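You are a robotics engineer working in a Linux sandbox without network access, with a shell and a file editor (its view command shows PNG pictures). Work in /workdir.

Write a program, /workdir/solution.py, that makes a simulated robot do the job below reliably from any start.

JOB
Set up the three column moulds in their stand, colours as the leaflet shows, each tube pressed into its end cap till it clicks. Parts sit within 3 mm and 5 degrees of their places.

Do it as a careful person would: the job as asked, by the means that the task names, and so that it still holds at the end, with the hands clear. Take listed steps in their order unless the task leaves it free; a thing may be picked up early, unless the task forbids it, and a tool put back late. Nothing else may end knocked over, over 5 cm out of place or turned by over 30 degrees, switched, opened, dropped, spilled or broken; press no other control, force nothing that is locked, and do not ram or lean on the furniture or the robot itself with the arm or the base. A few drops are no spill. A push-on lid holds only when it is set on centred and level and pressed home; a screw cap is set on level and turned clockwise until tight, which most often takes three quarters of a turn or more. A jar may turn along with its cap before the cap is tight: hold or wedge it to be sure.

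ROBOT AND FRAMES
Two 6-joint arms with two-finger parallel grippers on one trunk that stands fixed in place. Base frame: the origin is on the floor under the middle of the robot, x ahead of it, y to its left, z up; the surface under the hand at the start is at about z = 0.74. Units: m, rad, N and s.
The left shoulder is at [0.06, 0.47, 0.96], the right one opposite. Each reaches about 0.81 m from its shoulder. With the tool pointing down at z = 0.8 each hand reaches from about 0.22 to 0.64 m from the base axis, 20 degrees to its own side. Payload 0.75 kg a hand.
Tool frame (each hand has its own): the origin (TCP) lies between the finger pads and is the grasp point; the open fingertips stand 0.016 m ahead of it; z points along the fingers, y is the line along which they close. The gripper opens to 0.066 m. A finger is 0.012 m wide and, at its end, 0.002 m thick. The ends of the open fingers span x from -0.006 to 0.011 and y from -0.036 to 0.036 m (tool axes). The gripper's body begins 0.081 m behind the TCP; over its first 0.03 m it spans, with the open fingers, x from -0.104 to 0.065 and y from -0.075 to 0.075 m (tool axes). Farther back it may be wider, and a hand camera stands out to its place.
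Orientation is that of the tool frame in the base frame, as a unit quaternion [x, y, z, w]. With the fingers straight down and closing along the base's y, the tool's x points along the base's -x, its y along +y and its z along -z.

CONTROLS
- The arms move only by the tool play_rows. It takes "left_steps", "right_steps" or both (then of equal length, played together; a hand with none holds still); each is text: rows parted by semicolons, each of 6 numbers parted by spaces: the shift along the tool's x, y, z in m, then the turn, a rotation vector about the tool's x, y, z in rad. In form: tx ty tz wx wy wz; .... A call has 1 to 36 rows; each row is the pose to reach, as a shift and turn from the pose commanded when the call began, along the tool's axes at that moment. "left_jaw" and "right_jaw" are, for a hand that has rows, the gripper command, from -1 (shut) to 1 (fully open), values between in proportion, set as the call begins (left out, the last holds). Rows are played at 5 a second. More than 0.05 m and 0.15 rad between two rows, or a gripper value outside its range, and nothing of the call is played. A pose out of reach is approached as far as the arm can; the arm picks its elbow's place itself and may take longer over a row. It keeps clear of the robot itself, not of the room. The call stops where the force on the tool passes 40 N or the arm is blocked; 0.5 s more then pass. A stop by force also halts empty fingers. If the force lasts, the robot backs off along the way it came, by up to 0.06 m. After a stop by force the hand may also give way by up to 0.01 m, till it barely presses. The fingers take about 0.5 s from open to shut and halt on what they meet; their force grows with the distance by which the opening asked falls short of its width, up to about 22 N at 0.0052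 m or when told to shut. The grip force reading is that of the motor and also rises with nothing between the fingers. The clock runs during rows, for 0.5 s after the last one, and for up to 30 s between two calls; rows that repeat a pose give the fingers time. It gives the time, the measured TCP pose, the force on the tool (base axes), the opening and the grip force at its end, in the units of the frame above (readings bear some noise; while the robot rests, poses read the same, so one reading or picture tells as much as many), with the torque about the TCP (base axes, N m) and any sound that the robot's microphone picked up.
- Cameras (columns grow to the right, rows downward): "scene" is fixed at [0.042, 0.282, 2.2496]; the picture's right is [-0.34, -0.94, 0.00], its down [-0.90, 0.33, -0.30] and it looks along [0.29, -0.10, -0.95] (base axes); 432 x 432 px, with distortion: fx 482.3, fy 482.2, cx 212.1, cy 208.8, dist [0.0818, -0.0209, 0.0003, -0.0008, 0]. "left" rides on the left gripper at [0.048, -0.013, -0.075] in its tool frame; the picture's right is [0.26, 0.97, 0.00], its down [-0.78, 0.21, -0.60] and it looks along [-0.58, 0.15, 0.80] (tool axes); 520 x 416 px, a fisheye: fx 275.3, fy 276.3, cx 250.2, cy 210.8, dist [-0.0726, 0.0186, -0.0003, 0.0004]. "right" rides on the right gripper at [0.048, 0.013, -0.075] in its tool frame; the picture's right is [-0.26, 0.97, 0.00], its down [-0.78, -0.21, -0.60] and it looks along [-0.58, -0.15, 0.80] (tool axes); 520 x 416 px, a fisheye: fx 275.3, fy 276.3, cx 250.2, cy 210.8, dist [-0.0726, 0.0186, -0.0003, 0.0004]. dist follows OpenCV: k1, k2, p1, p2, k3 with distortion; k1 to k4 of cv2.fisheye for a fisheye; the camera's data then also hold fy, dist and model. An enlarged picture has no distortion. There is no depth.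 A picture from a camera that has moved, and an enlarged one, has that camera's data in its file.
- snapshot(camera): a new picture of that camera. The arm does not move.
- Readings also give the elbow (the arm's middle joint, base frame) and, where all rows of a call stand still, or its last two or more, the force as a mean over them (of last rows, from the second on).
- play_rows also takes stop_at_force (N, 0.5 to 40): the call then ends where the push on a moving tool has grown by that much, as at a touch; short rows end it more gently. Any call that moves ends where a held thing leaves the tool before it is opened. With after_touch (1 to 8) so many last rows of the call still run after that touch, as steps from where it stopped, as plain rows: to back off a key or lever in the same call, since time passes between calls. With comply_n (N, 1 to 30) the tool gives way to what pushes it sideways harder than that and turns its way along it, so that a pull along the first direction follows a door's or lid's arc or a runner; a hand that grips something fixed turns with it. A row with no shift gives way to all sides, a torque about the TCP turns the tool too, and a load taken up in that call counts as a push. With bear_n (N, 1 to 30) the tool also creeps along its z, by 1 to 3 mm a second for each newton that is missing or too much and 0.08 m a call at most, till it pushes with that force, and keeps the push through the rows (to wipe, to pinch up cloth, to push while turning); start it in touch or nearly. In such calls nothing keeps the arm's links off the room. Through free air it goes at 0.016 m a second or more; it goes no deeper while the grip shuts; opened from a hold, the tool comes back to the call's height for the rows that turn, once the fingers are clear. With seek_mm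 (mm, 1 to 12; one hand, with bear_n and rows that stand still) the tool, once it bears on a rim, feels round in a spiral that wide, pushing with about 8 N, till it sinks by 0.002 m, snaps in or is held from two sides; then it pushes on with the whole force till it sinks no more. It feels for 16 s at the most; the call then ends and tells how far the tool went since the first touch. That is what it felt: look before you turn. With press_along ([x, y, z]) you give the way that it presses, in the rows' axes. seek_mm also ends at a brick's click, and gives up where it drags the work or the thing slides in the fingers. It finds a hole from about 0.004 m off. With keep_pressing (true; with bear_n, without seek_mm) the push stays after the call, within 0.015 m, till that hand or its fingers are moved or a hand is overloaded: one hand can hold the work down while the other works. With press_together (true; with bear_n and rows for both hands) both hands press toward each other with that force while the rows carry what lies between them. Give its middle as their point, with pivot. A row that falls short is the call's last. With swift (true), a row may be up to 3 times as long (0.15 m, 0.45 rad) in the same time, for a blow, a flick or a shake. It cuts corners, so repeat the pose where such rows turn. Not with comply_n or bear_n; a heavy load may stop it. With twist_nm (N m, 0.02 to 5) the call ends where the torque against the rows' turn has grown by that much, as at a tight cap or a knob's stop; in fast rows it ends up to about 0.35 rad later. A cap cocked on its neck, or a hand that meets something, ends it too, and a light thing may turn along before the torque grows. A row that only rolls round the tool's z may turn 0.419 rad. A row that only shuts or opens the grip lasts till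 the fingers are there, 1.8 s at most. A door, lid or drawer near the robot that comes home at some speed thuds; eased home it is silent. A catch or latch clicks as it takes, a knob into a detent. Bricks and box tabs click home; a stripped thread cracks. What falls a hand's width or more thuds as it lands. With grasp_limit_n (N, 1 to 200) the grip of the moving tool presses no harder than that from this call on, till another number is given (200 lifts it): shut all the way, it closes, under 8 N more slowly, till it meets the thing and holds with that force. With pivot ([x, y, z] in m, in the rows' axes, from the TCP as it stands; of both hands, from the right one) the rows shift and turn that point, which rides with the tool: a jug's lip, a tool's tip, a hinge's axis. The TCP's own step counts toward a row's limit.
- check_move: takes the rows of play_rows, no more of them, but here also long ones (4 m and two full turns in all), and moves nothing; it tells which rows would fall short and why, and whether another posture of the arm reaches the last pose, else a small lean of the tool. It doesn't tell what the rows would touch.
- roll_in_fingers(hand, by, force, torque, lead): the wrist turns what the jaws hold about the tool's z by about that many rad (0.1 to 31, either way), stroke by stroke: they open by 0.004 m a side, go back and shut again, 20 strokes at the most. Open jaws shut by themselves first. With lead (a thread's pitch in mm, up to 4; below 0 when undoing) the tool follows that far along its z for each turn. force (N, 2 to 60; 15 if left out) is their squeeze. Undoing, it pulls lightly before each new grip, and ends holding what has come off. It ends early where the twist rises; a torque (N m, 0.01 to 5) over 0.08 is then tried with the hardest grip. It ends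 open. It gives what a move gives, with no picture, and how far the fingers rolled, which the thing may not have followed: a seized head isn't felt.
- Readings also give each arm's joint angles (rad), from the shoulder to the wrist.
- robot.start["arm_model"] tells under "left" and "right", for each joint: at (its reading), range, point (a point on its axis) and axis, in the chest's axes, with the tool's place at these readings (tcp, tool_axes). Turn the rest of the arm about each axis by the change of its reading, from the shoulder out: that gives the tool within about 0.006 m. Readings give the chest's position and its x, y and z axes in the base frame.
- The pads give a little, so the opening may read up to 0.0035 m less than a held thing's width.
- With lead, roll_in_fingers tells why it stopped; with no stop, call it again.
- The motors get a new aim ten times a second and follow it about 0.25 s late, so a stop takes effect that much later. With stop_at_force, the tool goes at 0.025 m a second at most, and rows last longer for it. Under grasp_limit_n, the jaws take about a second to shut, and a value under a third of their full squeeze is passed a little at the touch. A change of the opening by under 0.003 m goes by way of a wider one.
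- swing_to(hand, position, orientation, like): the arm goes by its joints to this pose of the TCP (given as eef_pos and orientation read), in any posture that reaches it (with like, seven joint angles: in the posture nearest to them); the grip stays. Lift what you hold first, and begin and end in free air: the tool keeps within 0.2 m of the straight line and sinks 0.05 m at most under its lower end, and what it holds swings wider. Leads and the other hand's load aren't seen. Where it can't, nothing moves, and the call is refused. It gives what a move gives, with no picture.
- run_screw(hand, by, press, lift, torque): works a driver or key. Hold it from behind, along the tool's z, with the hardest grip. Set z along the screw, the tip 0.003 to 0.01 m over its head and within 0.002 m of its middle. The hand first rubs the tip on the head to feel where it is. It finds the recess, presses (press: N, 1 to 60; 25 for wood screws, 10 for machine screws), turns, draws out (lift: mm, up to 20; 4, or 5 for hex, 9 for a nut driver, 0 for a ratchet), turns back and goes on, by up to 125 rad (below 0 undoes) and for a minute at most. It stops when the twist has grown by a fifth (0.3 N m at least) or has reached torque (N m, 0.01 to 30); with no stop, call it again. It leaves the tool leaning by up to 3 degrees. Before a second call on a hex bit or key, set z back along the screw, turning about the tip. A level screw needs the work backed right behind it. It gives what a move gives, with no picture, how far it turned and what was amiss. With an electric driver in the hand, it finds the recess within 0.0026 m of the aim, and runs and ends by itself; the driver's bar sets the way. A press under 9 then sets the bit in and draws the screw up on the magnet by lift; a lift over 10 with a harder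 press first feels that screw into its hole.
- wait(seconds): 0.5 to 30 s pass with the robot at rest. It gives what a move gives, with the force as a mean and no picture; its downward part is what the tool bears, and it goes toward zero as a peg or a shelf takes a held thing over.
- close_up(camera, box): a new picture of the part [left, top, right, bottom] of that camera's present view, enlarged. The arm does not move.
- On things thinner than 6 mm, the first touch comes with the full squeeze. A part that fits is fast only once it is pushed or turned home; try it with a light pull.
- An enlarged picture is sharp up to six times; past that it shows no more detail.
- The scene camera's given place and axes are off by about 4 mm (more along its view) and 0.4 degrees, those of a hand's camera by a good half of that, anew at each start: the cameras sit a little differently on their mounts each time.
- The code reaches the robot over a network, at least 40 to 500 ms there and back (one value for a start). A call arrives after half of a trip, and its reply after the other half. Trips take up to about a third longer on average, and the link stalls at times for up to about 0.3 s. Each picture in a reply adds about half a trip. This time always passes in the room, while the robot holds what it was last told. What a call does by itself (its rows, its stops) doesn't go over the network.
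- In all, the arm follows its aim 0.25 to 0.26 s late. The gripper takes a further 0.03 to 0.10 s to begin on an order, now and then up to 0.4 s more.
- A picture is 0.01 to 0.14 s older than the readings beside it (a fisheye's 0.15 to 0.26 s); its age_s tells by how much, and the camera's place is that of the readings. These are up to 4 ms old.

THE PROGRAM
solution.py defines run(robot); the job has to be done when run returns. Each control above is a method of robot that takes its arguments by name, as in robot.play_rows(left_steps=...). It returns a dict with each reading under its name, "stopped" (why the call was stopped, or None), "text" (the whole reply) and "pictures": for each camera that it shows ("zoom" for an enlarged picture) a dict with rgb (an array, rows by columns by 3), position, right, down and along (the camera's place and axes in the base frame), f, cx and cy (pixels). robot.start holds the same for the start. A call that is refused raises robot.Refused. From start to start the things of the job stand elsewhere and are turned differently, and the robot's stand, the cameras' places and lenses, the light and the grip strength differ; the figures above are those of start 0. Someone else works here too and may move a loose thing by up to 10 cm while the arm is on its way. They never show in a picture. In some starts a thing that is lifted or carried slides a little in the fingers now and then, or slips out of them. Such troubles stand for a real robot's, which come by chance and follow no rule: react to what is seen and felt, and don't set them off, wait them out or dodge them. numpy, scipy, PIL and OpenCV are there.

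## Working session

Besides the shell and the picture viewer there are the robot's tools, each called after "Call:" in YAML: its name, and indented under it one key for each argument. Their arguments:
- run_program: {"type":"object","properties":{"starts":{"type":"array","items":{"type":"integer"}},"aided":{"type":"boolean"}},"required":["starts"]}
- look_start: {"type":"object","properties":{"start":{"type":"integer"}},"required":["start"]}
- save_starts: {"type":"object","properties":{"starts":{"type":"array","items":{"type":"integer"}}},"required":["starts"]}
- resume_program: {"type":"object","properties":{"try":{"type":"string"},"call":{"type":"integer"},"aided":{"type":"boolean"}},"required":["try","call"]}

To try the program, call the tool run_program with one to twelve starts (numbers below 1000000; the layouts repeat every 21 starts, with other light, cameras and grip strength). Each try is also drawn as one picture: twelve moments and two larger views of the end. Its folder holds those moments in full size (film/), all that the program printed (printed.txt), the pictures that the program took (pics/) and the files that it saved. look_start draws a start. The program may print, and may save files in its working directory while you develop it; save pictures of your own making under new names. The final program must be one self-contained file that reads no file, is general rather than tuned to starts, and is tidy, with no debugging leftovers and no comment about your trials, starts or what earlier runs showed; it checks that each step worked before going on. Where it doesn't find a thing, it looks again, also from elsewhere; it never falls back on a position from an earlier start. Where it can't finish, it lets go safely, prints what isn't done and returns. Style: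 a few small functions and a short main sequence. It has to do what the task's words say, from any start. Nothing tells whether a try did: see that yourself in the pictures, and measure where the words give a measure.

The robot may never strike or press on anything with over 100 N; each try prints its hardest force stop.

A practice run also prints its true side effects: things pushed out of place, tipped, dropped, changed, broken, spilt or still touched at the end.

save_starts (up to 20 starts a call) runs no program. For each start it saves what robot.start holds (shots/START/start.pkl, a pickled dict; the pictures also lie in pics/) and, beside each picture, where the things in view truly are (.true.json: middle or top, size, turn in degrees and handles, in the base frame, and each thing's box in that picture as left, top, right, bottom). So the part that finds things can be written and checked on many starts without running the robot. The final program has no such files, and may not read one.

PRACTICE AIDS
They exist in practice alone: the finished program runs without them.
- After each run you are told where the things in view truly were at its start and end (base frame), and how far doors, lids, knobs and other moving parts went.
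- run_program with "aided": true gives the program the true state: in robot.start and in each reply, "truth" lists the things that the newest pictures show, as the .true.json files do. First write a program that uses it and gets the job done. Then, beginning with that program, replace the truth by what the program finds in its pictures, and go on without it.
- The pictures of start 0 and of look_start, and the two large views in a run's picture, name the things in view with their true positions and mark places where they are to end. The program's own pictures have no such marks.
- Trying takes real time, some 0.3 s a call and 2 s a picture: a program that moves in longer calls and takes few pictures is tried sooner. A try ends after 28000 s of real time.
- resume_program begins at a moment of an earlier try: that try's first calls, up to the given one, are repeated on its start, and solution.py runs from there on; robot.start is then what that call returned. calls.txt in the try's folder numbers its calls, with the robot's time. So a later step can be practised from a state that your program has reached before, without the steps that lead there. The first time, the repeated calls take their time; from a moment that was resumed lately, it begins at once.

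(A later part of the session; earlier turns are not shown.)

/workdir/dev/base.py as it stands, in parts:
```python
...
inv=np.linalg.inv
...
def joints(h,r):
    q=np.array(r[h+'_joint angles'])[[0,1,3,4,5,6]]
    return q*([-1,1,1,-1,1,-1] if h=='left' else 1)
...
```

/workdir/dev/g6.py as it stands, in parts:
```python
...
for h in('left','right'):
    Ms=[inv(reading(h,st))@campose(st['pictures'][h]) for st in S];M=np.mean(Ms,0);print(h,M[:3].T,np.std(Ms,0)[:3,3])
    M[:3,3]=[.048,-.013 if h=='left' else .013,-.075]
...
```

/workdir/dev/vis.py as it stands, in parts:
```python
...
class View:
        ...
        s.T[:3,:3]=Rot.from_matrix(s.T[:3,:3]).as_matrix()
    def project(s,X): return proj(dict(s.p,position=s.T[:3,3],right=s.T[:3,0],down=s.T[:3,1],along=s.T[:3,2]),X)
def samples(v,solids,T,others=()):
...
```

View /workdir/pics/b.png

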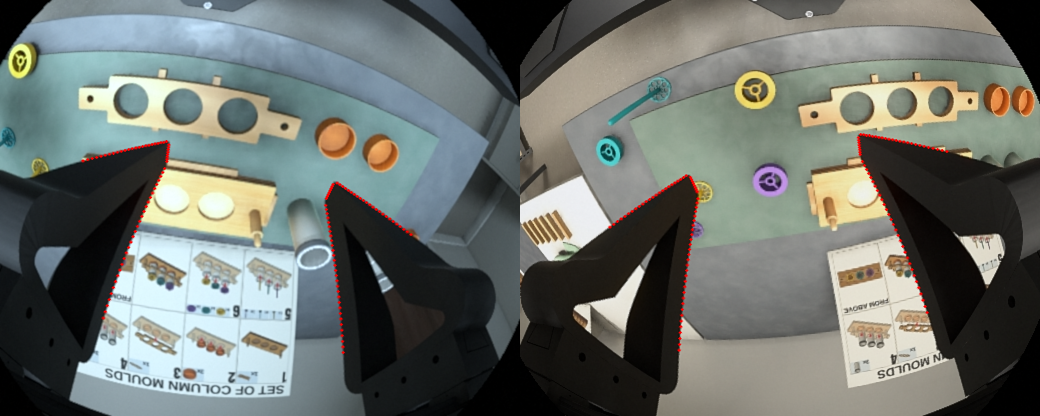

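```bash
cd /workdir; mkdir -p src; cat > src/a_geom.py <<'E'
"""Sets up the three column moulds: end caps, yoke, tubes, rods and rod guides, in the leaflet's order.

Things are found by fitting the edges of their shapes to enlarged pictures. One hand carries a part while the
other hand's camera watches it into its place. Shapes are given in mm, everything else in m and rad.
"""
from collections import namedtuple
from dataclasses import dataclass, replace
from itertools import product

import cv2
import numpy as np
from numpy.linalg import inv, norm
from scipy.spatial import cKDTree
from scipy.spatial.transform import Rotation

MM = 0.001
X, Y, Z = np.eye(3)
TABLE_Z, BOARD_Z = 0.740, 0.749

# A solid is a round (size: radius) or square (size: half sides) slab with round holes (y, radius) down to floor.
Solid = namedtuple("Solid", "z0 z1 size holes floor y domed", defaults=((), -1, 0, False))
Wire = namedtuple("Wire", "start end")
PITCH = 72
SHAPES = {
    "stand": [Solid(0, 18, (55, 155), [(k * PITCH, 29.05) for k in (-1, 0, 1)], 10.5),
              *(Solid(18, 68, 9, y=y) for y in (-135, 135)),
              *(Solid(68, 84, 5, y=y, domed=True) for y in (-135, 135))],
    "yoke": [Solid(0, 12, (34, 106), [(k * PITCH, 25.8) for k in (-1, 0, 1)]),
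             *(Solid(0, 12, (16, 24.5), [(k * 135, 5.6)], y=k * 130.5) for k in (-1, 1))],
    "cap": [Solid(0, 24, 28.4, [(0, 26.4)], 2.7)],
    "tube": [Solid(0, 110, 25, [(0, 21.9)]), Solid(98, 110, 27.5)],
    "rod": [Solid(0, 4, 21, [(0, 18.55)]), Solid(4, 146, 4, domed=True)],
    "guide": [Solid(8, 21, 27.5, [(0, 18.05)]), Solid(0, 8, 21.3, [(0, 18.05)]), Solid(6, 21, 8.2, [(0, 5)])],
    "leaflet": [Solid(-4, 0, (148.5, 210))],
    "board": [Solid(-9, 0, (150, 425))],
    "fingers": [Wire((a[0], k * a[1], a[2]), (b[0], k * b[1], b[2])) for k in (-1, 1) for a, b in (
        ((-22.2, 38.7, -45), (-0.8, 33, 15.8)), ((-0.8, 33, 15.8), (9, 33.3, 16.6)), ((9, 33.3, 16.6), (16.7, 50.4, -22)))],
}
HEIGHT = {"stand": 18, "yoke": 12, "cap": 24, "tube": 110, "rod": 150, "guide": 21, "leaflet": 0, "fingers": 0}
ROUND = ("cap", "tube", "rod", "guide")


class Setback(Exception):
    """A step did not work out."""


@dataclass(eq=False)
class Thing:
    kind: str
    colour: str
    pose: np.ndarray = None
    slot: int = None

    def __str__(self):
        return f"{self.colour} {self.kind}"

    def at(self, pose):
        return replace(self, pose=pose)

    @property
    def middle(self):
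        return apply(self.pose, Z * HEIGHT[self.kind] * MM / 2)


# ---------------------------------------------------------------- geometry

def unit(v):
    return v / np.maximum(norm(v, axis=-1, keepdims=True), 1e-12)


def shift(v):
    v = np.asarray(v, float)
    pose = np.tile(np.eye(4), v.shape[:-1] + (1, 1))
    pose[..., :3, 3] = v
    return pose


def turn(axis, angle=1.0):
    v = np.multiply.outer(angle, axis)
    pose = shift(0 * v)
    pose[..., :3, :3] = Rotation.from_rotvec(v.reshape(-1, 3)).as_matrix().reshape(v.shape + (3,))
    return pose


def apply(pose, points):
    return points @ np.swapaxes(pose[..., :3, :3], -1, -2) + (pose[..., None, :3, 3] if pose.ndim > 2 else pose[:3, 3])


def motion(step, pivot):
    """The transform that shifts by step[:3] and turns by step[3:] about the pivot."""
    return shift(pivot + step[:3]) @ turn(step[3:]) @ shift(-pivot)


def difference(a, b):
    """The shift and turn that take pose b to pose a."""
    return np.r_[a[:3, 3] - b[:3, 3], Rotation.from_matrix(a[:3, :3] @ b[:3, :3].T).as_rotvec()]


def tilt(pose):
    return np.arccos(np.clip(pose[2, 2], -1, 1))


def line_points(a, b, step):
    a, b = np.array(a, float), np.array(b, float)
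    n = int(norm(b - a) / step)
    return np.linspace(a, b, n + 2)[1:-1], np.tile(unit(b - a), (n, 1))


def arc_points(centre, radius, u=X, v=Y, span=2 * np.pi):
    n = int(max(16, 2.2 * radius) * span / (2 * np.pi))
    t = ((np.arange(n) + 0.5) * span / n)[:, None]
    return centre + radius * (np.cos(t) * u + np.sin(t) * v), np.cos(t) * v - np.sin(t) * u


def solid_edges(s, eye):
    """Yields points and tangents along the edges and outlines of a solid, as seen from the eye."""
    if isinstance(s, Wire):
        yield line_points(s.start, s.end, 1.5)
        return
    foot, top = np.array([[0, s.y, s.z0], [0, s.y, s.z1]], float)
    for (y, radius), z in product(s.holes, (s.z1, max(s.z0, s.floor))):
        yield arc_points((0, y, z), radius)
    if not np.isscalar(s.size):
        corners = top + np.array([[1, 1, 0], [1, -1, 0], [-1, -1, 0], [-1, 1, 0]]) * (*s.size, 0)
        yield from (line_points(corners[k - 1], corners[k], 5) for k in range(4))
        return
    sight = unit(eye - top)
    side = unit(np.cross(Z, sight))
    near = min(1, s.size / norm((eye - top)[:2]))
    yield arc_points(foot, s.size)
    yield arc_points(top, s.size, side, np.cross(sight, side), np.pi) if s.domed else arc_points(top, s.size)
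    for k in (-1, 1):
        out = s.size * (near * np.cross(side, Z) + k * np.sqrt(1 - near ** 2) * side)
        yield line_points(foot + out, top + out, 3)


def hidden(thing, points, eye, skin=0.25):
    """Which of the points the thing hides from the eye."""
    p = apply(inv(thing.pose), points) / MM
    ray = apply(inv(thing.pose), eye) / MM - p + 1e-9
    out = np.zeros(len(p), bool)
    for s in (s for s in SHAPES[thing.kind] if isinstance(s, Solid)):
        w, l = np.broadcast_to(s.size, 2) - skin
        t = (np.array([[[-w, s.y - l, s.z0 + skin]], [[w, s.y + l, s.z1 - skin]]]) - p) / ray
        enter, leave = t.min(0).max(1).clip(0), t.max(0).min(1).clip(None, 1)
        if np.isscalar(s.size):
            q, flat = p[:, :2] - (0, s.y), (ray[:, :2] ** 2).sum(1)
            mid = -(q * ray[:, :2]).sum(1) / flat
            half = np.sqrt((mid ** 2 - ((q * q).sum(1) - w * w) / flat).clip(0))
            enter, leave = np.maximum(enter, mid - half), np.minimum(leave, mid + half)
        hit, ends = leave > enter, p + np.stack([enter, leave])[..., None] * ray
        for y, radius in s.holes:
            hit &= ~((np.hypot(ends[..., 0], ends[..., 1] - y) < radius + skin) & (ends[..., 2] > s.floor - skin)).all(0)
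        out |= hit
    return out


def distance(things, points):
    """How far each point is from the nearest of the things; holes count as filled."""
    out = np.full(points.shape[:-1], 1000.0)
    for thing in things:
        x, y, z = np.moveaxis(apply(inv(thing.pose), points) / MM, -1, 0)
        for s in SHAPES[thing.kind]:
            beside = np.hypot(x, y - s.y) - s.size if np.isscalar(s.size) else np.maximum(abs(x) - s.size[0], abs(y - s.y) - s.size[1])
            over = np.maximum(s.z0 - z, z - s.z1 - (s.size if s.domed else 0))
            out = np.minimum(out, np.maximum(np.maximum(beside, over), 0.707 * (beside + over)))
    return out * MM


def surface(thing):
    """Points spread over the thing."""
    eyes = 1000 * np.array([X, Y, X + Y, X - Y])
    points = np.vstack([p for s in SHAPES[thing.kind] for eye in eyes for p, _ in solid_edges(s, eye)])
    return apply(thing.pose, points[np.unique(points // 8, axis=0, return_index=True)[1]] * MM)
E
cat > src/b_vision.py <<'E'


# ---------------------------------------------------------------- pictures

# Hue in degrees (from, to) and saturation (from, to).
COLOURS = {"orange": (5, 33, 0.6, 1), "yellow": (42, 68, 0.42, 1), "teal": (165, 200, 0.36, 1),
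           "purple": (250, 305, 0.24, 1), "wooden": (22, 62, 0.25, 0.72), "white": (0, 360, 0, 0.25)}
Fit = namedtuple("Fit", "pose share count")


class View:
    """A picture with the pose of its camera."""

    def __init__(self, picture, pose=None):
        self.lens, self.rgb, self.pose = picture, picture["rgb"], pose
        self.tones = 16 * np.sqrt(self.rgb.astype(np.float32))
        self.size = np.array(self.rgb.shape[1::-1])
        if pose is None:
            axes = np.c_[picture["right"], picture["down"], picture["along"]]
            self.pose = shift(picture["position"]) @ turn(Rotation.from_matrix(axes).as_rotvec())

    @property
    def eye(self):
        return self.pose[:3, 3]

    def project(self, points):
        lens, p = self.lens, (points - self.eye) @ self.pose[:3, :3]
        r = np.arctan2(norm(p[..., :2], axis=-1), p[..., 2])
        if lens.get("model") != "fisheye":
            r = np.tan(r.clip(0, 1.5))
        k = lens.get("dist", (0, 0))
        r = r * (1 + k[0] * r ** 2 + k[1] * r ** 4)
        return unit(p[..., :2]) * r[..., None] * (lens["f"], lens.get("fy", lens["f"])) + (lens["cx"], lens["cy"])

    def slopes(self, points):
        """How the points' pixels change with their places."""
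        return np.stack([(self.project(points + 1e-5 * e) - self.project(points)) / 1e-5 for e in (X, Y, Z)], -1)

    def on_level(self, pixels, z):
        """Where the pixels of an enlarged picture meet the level z."""
        flat = (np.asarray(pixels, float) - (self.lens["cx"], self.lens["cy"])) / self.lens["f"]
        rays = flat @ self.pose[:3, :2].T + self.pose[:3, 2]
        return self.eye + rays * (z - self.eye[2]) / rays[..., 2:]

    def mask(self, colour):
        rgb = self.rgb.astype(np.float32) + 1
        dull = rgb[rgb.min(2) > 0.72 * rgb.max(2)]
        cast = np.median(dull / dull.mean(1, keepdims=True), axis=0) ** 0.7 if len(dull) else 1
        hue, sat, value = cv2.split(cv2.cvtColor(rgb / cast, cv2.COLOR_RGB2HSV))
        h0, h1, s0, s1 = COLOURS[colour]
        floor = 1.3 * cv2.medianBlur(self.rgb.max(2), 121) if colour == "white" else 25
        return ((hue >= h0) & (hue <= h1) & (sat >= s0) & (sat <= s1) & (value > floor)).astype(np.uint8)

    def outline(self, things, screens=()):
        """The visible edge points of the things, their pixels and the edges' normals in the picture."""
        points, ahead = [], []
        for thing in things:
            eye = apply(inv(thing.pose), self.eye) / MM
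            p, d = map(np.vstack, zip(*(edge for s in SHAPES[thing.kind] for edge in solid_edges(s, eye))))
            points.append(apply(thing.pose, p * MM))
            ahead.append(apply(thing.pose, (p + 0.1 * d) * MM))
        points, ahead = np.vstack(points), np.vstack(ahead)
        pixels = self.project(points)
        keep = ((pixels > 4) & (pixels < self.size - 5)).all(1)
        for thing in (*things, *screens):
            keep[keep] = ~hidden(thing, points[keep], self.eye)
        return points[keep], pixels[keep], unit(self.project(ahead[keep]) - pixels[keep])[:, ::-1] * (-1, 1)

    def edges(self, pixels, normals, reach):
        """How far along each normal the likeliest edge lies, and its weight (0 where there is none)."""
        steps = np.arange(-np.ceil(reach) - 2, np.ceil(reach) + 2.1, 0.5)
        grid, along = pixels[:, None] + steps[:, None] * normals[:, None], normals[:, None, ::-1] * (1, -1)
        a, b, c = (cv2.remap(self.tones, np.float32(grid + k * along), None, cv2.INTER_CUBIC, borderMode=cv2.BORDER_REPLICATE)
                   for k in (-1.5, 0, 1.5))
        profile, steps = (a + b + c) / 3, steps[3:-3]
        slope = norm(profile[:, 4:] - profile[:, :-4], axis=2)
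        left, mid, right = slope[:, :-2], slope[:, 1:-1], slope[:, 2:]
        peak = (mid >= left) & (mid > right) & (mid > 7) & (norm(a - c, axis=2)[:, 3:-3] < 0.68 * mid)
        weight = peak * mid / (mid + 20)
        offset = peak * (steps + 0.25 * (left - right) / np.minimum(left + right - 2 * mid, -1e-6))
        best = np.arange(len(pixels)), (weight * np.exp(-0.5 * (steps / (0.6 * reach)) ** 2)).argmax(1)
        return offset[best], weight[best]


def refine(view, things, slack, screens=(), expected=None, reaches=(8, 8, 5, 5, 3, 3, 2, 1.5)):
    """Moves the things as one till their edges meet the picture's; the first may stray by about slack from expected."""
    first, moved = things[0], np.eye(4)
    expected = first.pose if expected is None else expected
    for reach in reaches:
        pose = moved @ first.pose
        points, pixels, normals = view.outline([t.at(moved @ t.pose) for t in things], screens)
        if len(points) < 12:
            return Fit(first.pose, 0, 0)
        offset, weight = view.edges(pixels, normals, reach)
        good = (weight > 0) & (abs(offset) < 0.9)
        weight = weight / (1 + (offset / (0.35 * reach)) ** 2)
        pull = np.einsum("ni,nij->nj", normals, view.slopes(points))
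        jacobian = np.c_[pull, np.cross(points - pose[:3, 3], pull)]
        prior = np.diag(1 / np.square(slack))
        spin = np.r_[0, 0, 0, pose[:3, 2]] * 1000 * (first.kind in ROUND)
        step = np.linalg.solve(prior + np.outer(spin, spin) + jacobian.T * weight @ jacobian,
                               prior @ difference(expected, pose) + jacobian.T * weight @ offset)
        moved = motion(step, pose[:3, 3]) @ moved
    return Fit(moved @ first.pose, good.mean(), good.sum() - 0.5 * (~good).sum())


def match(view, thing, poses, spread, screens=(), mask=None, grain=0.0012):
    """Slides the thing's outline at each pose over the picture, by up to spread; gives (score, pose), best first."""
    zoom = view.lens["f"] / ((thing.at(poses[0]).middle - view.eye) @ view.pose[:3, 2])
    scale = min(1, 1 / (abs(zoom) * grain))
    small = cv2.GaussianBlur(cv2.resize(view.tones, None, fx=scale, fy=scale, interpolation=cv2.INTER_AREA), (0, 0), 0.6)
    gx, gy = cv2.Sobel(small, -1, 1, 0) / 4, cv2.Sobel(small, -1, 0, 1) / 4
    field = np.dstack([(gx * gx - gy * gy).sum(2), (2 * gx * gy).sum(2)]) / ((gx * gx + gy * gy).sum(2, keepdims=True) + 400)
    if mask is not None:
        field *= cv2.dilate(cv2.resize(mask, field.shape[1::-1]), np.ones((3, 3)))[..., None]
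    r = int(spread * abs(zoom) * scale) + 1
    field, found = np.pad(field, ((r, r + 2), (r, r + 2), (0, 0))), []
    for pose in poses:
        points, pixels, n = view.outline([thing.at(pose)], screens)
        if len(points) < 12:
            found.append((0, pose))
            continue
        cells = ((pixels + 0.5) * scale).astype(int)
        (u, v), (w, h) = cells.min(0), np.ptp(cells, axis=0) + 1
        template = np.zeros((h, w, 2), np.float32)
        np.add.at(template, (cells[:, 1] - v, cells[:, 0] - u), np.c_[n[:, 0] ** 2 - n[:, 1] ** 2, 2 * n[:, 0] * n[:, 1]])
        _, score, _, at = cv2.minMaxLoc(cv2.matchTemplate(field[v:v + h + 2 * r, u:u + w + 2 * r], template, cv2.TM_CCORR))
        offset = np.linalg.pinv(view.slopes(points.mean(0))) @ (np.array(at) - r) / scale
        found.append((score / (len(points) + 20), shift(offset) @ pose))
    return sorted(found, key=lambda f: -f[0])


def locate(view, thing, slack, spread, screens=(), variants=(np.zeros(6),), tries=3):
    """The best fit of the thing within spread of its pose; variants are other shifts and turns to start from."""
    starts = match(view, thing, [motion(v, thing.middle) @ thing.pose for v in variants], spread, screens)[:tries]
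    fits = [refine(view, [thing.at(pose)], slack, screens, thing.pose) for pose in (thing.pose, *(p for _, p in starts))]
    best = max(fits, key=lambda fit: fit.count)
    DEV.fit(view, thing, best, screens)  #DEV
    return best


def loose(metres, radians, height=None):
    return np.array([metres, metres, height or metres, radians, radians, radians])


def depths_and_rolls(view, thing, depth, roll):
    sight = thing.middle - view.eye
    return [np.r_[sight * d, unit(sight) * a] for d in np.arange(-depth, depth + 0.001, 0.03) for a in np.arange(-roll, roll + 0.001, 0.02)]


def leans(*angles):
    return [np.zeros(6)] + [np.r_[0, 0, 0, a * np.cos(t), a * np.sin(t), 0] for a in angles for t in np.arange(8) * np.pi / 4]


def close_up(robot, camera, pose, centre, radius):
    """An enlarged view of the ball round the centre, from the camera at that pose."""
    whole = View(robot.start["pictures"][camera], pose)
    half = max(whole.size[0] / 12, whole.lens["f"] * np.arctan2(radius, norm(centre - whole.eye)))
    middle = whole.project(centre).clip(30, whole.size - 30)
    box = np.r_[(middle - half).clip(0), np.minimum(middle + half, whole.size)].astype(int)
    return View(robot.close_up(camera=camera, box=box.tolist())["pictures"]["zoom"], pose)
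E
cat > src/c_arm.py <<'E'


# ---------------------------------------------------------------- arms

UPPER_ARM, ELBOW_CRANK, FOREARM, HAND = 0.3059, 0.1974, 0.3, 0.1997
OPEN = 0.066
PARKED = np.array([1.45, -0.45, 1.9, 0, 1.55, 0])
CAMERA_AXES = np.array([[0.256, 0.9666, 0], [-0.7757, 0.2054, -0.5967], [-0.5768, 0.153, 0.8025]]).T


def block(xs, ys, zs, step=14):
    """Points on the faces of a box."""
    axes = [np.linspace(a, b, int(np.ceil((b - a) / step)) + 1) for a, b in (xs, ys, zs)]
    return np.array([p for p in product(*axes) if any(v in limits for v, limits in zip(p, (xs, ys, zs)))])


FINGER = np.array([(x, y, 16 - back) for back in (0, 8, 16, 26, 36, 48, 61, 74)
                   for x in np.linspace(max(-1 - 0.37 * back, -25), min(9 + 0.35 * back, 31), 2 + back // 18)
                   for y in (0.094 * back, min(2.5 + 0.44 * back, 27))]) * MM
HOUSING = np.vstack([block((-20, 25), (-77, 77), (-100, -70)), block((38, 66), (-27, 27), (-94, -70)),
                     block((-112, -88), (-25, 25), (-125, -100)), block((-88, -40), (-25, 25), (-142, -112)),
                     block((-42, 30), (-36, 36), (-235, -100), 24)]) * MM


def hand_points(opening):
    finger = FINGER + Y * opening / 2
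    return np.vstack([finger, finger * (1, -1, 1), HOUSING])


class Arm:
    """One arm. Joint angles are as the motors read them; poses are true ones, by what its camera has taught."""

    def __init__(self, robot, name):
        self.robot, self.name, self.side = robot, name, 1 if name == "left" else -1
        self.shoulder = np.add(robot.start["arm_model"][name]["point"][1], robot.start["chest position"])
        self.parked = PARKED * (self.side, 1, 1, 1, 1, 1)
        mirror = np.diag([1, self.side, 1])
        axes = mirror @ CAMERA_AXES * (self.side, 1, 1)
        self.mount = shift(mirror @ (0.048, -0.013, -0.075)) @ turn(Rotation.from_matrix(axes).as_rotvec())
        self.sightings, self.flaws = [], np.zeros(len(FLAW_SIZES))
        self.friction, self.bias = np.array([4, 20, 12, 7, 7, 10]) / 1000, np.zeros(6)
        self.opening, self.held, self.grip, self.sounds = OPEN, None, None, ""
        self.read(robot.start)
        self.command = self.q

    def links(self, q):
        """The poses of elbow and tool for ideal joints."""
        q = np.moveaxis(q, -1, 0)
        elbow = shift(self.shoulder) @ turn(Z, q[0]) @ turn(Y, q[1] + ELBOW_CRANK) @ shift(Z * UPPER_ARM) @ turn(Y, q[2] - ELBOW_CRANK)
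        return elbow, elbow @ shift(Z * FOREARM) @ turn(Z, q[3]) @ turn(Y, q[4]) @ turn(Z, q[5]) @ shift(Z * HAND)

    def tool(self, q=None, flaws=None):
        q, flaws = self.q if q is None else q, self.flaws if flaws is None else flaws
        return shift(flaws[6:9]) @ self.links(q + flaws[:6])[1] @ motion(flaws[9:], 0 * Z)

    def jacobian(self, q, point=np.eye(4)):
        return np.stack([difference(self.tool(q + 1e-5 * e) @ point, self.tool(q) @ point) / 1e-5 for e in np.eye(6)], 1)

    def solve(self, poses):
        """The joint angles for tool poses; NaN where the arm does not get there."""
        poses = shift(-self.flaws[6:9]) @ poses @ inv(motion(self.flaws[9:], 0 * Z))
        x, y, z = np.moveaxis(poses[..., :3, 3] - HAND * poses[..., :3, 2] - self.shoulder, -1, 0)
        bend = np.arccos(np.clip((x * x + y * y + z * z - UPPER_ARM ** 2 - FOREARM ** 2) / (2 * UPPER_ARM * FOREARM), -1, 1))
        waist = np.arctan2(y, x)
        lift = np.arctan2(np.hypot(x, y), z) - np.arctan2(FOREARM * np.sin(bend), UPPER_ARM + FOREARM * np.cos(bend))
        m = turn(Y, -lift - bend) @ turn(Z, -waist) @ poses
        twist, pitch, roll = np.arctan2(m[..., 1, 2], m[..., 0, 2]), np.arccos(m[..., 2, 2].clip(-1, 1)), np.arctan2(m[..., 2, 1], -m[..., 2, 0])
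        fine = ((bend > 0.2) & (bend < 2.5) & (np.hypot(x, y) > 0.19) & (lift < 1.39) & (abs(twist) < 2.9) & (abs(roll) < 3)
                & (pitch > 0.15) & (pitch < np.where(abs(roll) < 1.8, 2, 1.65)))
        q = np.stack([waist, lift - ELBOW_CRANK, bend + ELBOW_CRANK, twist, pitch, roll], -1) - self.flaws[:6]
        return np.where(fine[..., None], q, np.nan)

    def learn(self, camera_pose):
        """Fits the arm's flaws to all the places where its camera was seen to be."""
        self.sightings.append((self.q, camera_pose @ inv(self.mount)))
        DEV.note("sight", self.name, self.q, camera_pose @ inv(self.mount))  #DEV

        def misses(flaws):
            return np.concatenate([difference(self.tool(q, flaws), seen) / loose(0.001, 0.004) for q, seen in self.sightings] + [flaws / FLAW_SIZES])
        now = misses(self.flaws)
        slopes = np.stack([(misses(self.flaws + 1e-5 * e) - now) / 1e-5 for e in np.eye(len(self.flaws))], 1)
        self.flaws = self.flaws - np.linalg.lstsq(slopes, now, rcond=None)[0]

    def body(self, q, opening=None):
        """Points on hand and forearm, for one or many postures."""
        elbow = shift(self.flaws[6:9]) @ self.links(q + self.flaws[:6])[0]
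        return np.concatenate([apply(self.tool(q), hand_points(opening or self.opening)), apply(elbow, SLEEVE)], -2)

    def look(self, centre, radius):
        return close_up(self.robot, self.name, self.tool() @ self.mount, centre, radius)

    def read(self, reply):
        q = np.delete(reply[self.name + "_joint angles"], 2) * (-self.side, 1, 1, -self.side, 1, -self.side)
        miss = reply[self.name + "_eef_pos"] - self.links(q)[1][:3, 3]
        slopes = self.jacobian(q)[:3]
        self.q = q + slopes.T @ np.linalg.solve(slopes @ slopes.T + 0.02 * np.eye(3), miss)
        self.width, self.force = reply[self.name + "_gripper_width"], np.array(reply[self.name + "_wrist_force"])
        self.sounds += reply["text"]

    def play(self, commands, **options):
        """Sends joint commands as rows, split where they would be too long."""
        rows = [self.command]
        for q in commands:
            step = difference(self.links(q)[1], self.links(rows[-1])[1])
            rows += list(np.linspace(rows[-1], q, int(max(norm(step[:3]) / 0.047, norm(step[3:]) / 0.145)) + 2)[1:])
        for k in range(1, len(rows), 36):
            steps = inv(self.links(self.command)[1]) @ self.links(np.array(rows[k:k + 36]))[1]
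            text = ";".join(" ".join(f"{v:.6f}" for v in difference(step, np.eye(4))) for step in steps)
            reply = self.robot.play_rows(**{self.name + "_steps": text}, **options)
            self.read(reply)
            self.command = rows[k:k + 36][-1]
            if reply["stopped"]:
                self.command, self.bias = self.q, 0 * self.bias
                raise Setback(f"the {self.name} arm was stopped: {reply['stopped']}")

    def follow(self, path, free=True, **options):
        """Goes through the postures, each joint led by its friction, and learns that friction if the way is free."""
        path = np.vstack([self.q, path])
        lead, commands = np.zeros(6), []
        for before, q in zip(path, path[1:]):
            lead = np.where(abs(q - before) > 0.0004, np.sign(q - before), lead)
            commands.append(q + self.bias + lead * self.friction)
        self.play(commands + commands[-1:] * 2 + [path[-1] + self.bias], **options)
        miss = (path[-1] - self.q).clip(-0.03, 0.03)
        DEV.note("follow", self.name, path[-1], path[-1] - path[0], miss, self.bias, self.friction, difference(self.tool(), self.tool(path[-1])), free)  #DEV
        if free:
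            self.bias = self.bias + 0.55 * miss
            self.friction = (self.friction + 0.25 * lead * miss).clip(0.001, 0.05)

    def towards(self, pose, point=np.eye(4), spin=1.0, q=None):
        """The nearest posture that brings a point of the tool to the pose; spin weighs its turn about the vertical."""
        q = self.q if q is None else q
        weight = np.array([1, 1, 1, 0.1, 0.1, 0.1 * spin])
        for _ in range(4):
            slopes = self.jacobian(q, point) * weight[:, None]
            q = q + np.linalg.solve(slopes.T @ slopes + 2e-4 * np.eye(6), slopes.T @ (weight * difference(pose, self.tool(q) @ point)))
        return q

    def slide(self, pose, point=np.eye(4), spin=1.0, pace=0.012, **options):
        """Moves a point of the tool straight to the pose."""
        begin, path = self.tool() @ point, [self.q]
        step = difference(pose, begin)
        for part in np.linspace(0, 1, int(max(norm(step[:3]) / pace, norm(step[3:5]) / 0.06)) + 2)[1:]:
            path.append(self.towards(motion(step * part, begin[:3, 3]) @ begin, point, spin, path[-1]))
        self.follow(path[1:], **options)

    def settle(self, pose, point=np.eye(4), spin=1.0, within=0.001, tries=6):
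        """Moves a point of the tool to the pose, again and again till the readings agree."""
        for _ in range(tries):
            miss = difference(pose, self.tool() @ point)
            if norm(miss * (1, 1, 0.35, 0.03, 0.03, 0.03 * spin)) < within:
                return
            self.slide(pose, point, spin)

    def jaws(self, opening, **options):
        self.opening = opening or self.opening
        self.play([self.command] * 3, **{self.name + "_jaw": float(np.clip(2 * opening / OPEN - 1, -1, 1))}, **options)


SLEEVE = block((-24, 24), (-28, 28), (0, 290), 48) * MM
FLAW_SIZES = np.r_[0.015, 0.015, 0.02, 0.05, 0.05, 0.05, loose(0.01, 0.003, 0.004), 0.02, 0.02, 0.02]
E
python3 - <<'E'
import pickle
st=pickle.load(open('/workdir/shots/0/start.pkl','rb'))
print(st['arm_model']['left']['range'])
import numpy as np
# reach vs shoulder limit 1.2217
for z,name in((.778,'cap'),(.825,'yoke'),(.866,'tube'),(.885,'guide'),(.894,'rod low'),(1.01,'rod high')):
    o=[]
    for t in(20,30,40,45,50,55,60,70):
        wz=z+.1997*np.cos(np.radians(t))-.96;best=0
        for r in np.arange(.3,.606,.001):
            d=np.hypot(r,wz)
            if d>.6: continue
            b=np.arccos((d*d-.3059**2-.09)/(2*.3059*.3));l=np.arctan2(r,wz)-np.arctan2(.3*np.sin(b),.3059+.3*np.cos(b))
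            if l<1.2217+.1974-.02: best=r
        o.append((t,round(float(best+.1997*np.sin(np.radians(t))),3)))
    print(name,o)
E
```

```text
[[-3.05433, 3.05433], [-1.81514, 1.22173], [0.0, 0.0], [0.03491, 3.10669], [-3.05433, 3.05433], [-1.8326, 2.19911], [-3.05433, 3.05433]]
cap [(20, 0.665), (30, 0.695), (40, 0.718), (45, 0.727), (50, 0.735), (55, 0.74), (60, 0.742), (70, 0.739)]
yoke [(20, 0.665), (30, 0.698), (40, 0.727), (45, 0.738), (50, 0.748), (55, 0.756), (60, 0.761), (70, 0.764)]
tube [(20, 0.66), (30, 0.694), (40, 0.725), (45, 0.739), (50, 0.752), (55, 0.763), (60, 0.77), (70, 0.779)]
guide [(20, 0.657), (30, 0.691), (40, 0.722), (45, 0.737), (50, 0.75), (55, 0.762), (60, 0.772), (70, 0.783)]
rod low [(20, 0.655), (30, 0.69), (40, 0.721), (45, 0.736), (50, 0.749), (55, 0.762), (60, 0.772), (70, 0.785)]
rod high [(20, 0.618), (30, 0.657), (40, 0.692), (45, 0.709), (50, 0.725), (55, 0.74), (60, 0.753), (70, 0.776)]
```

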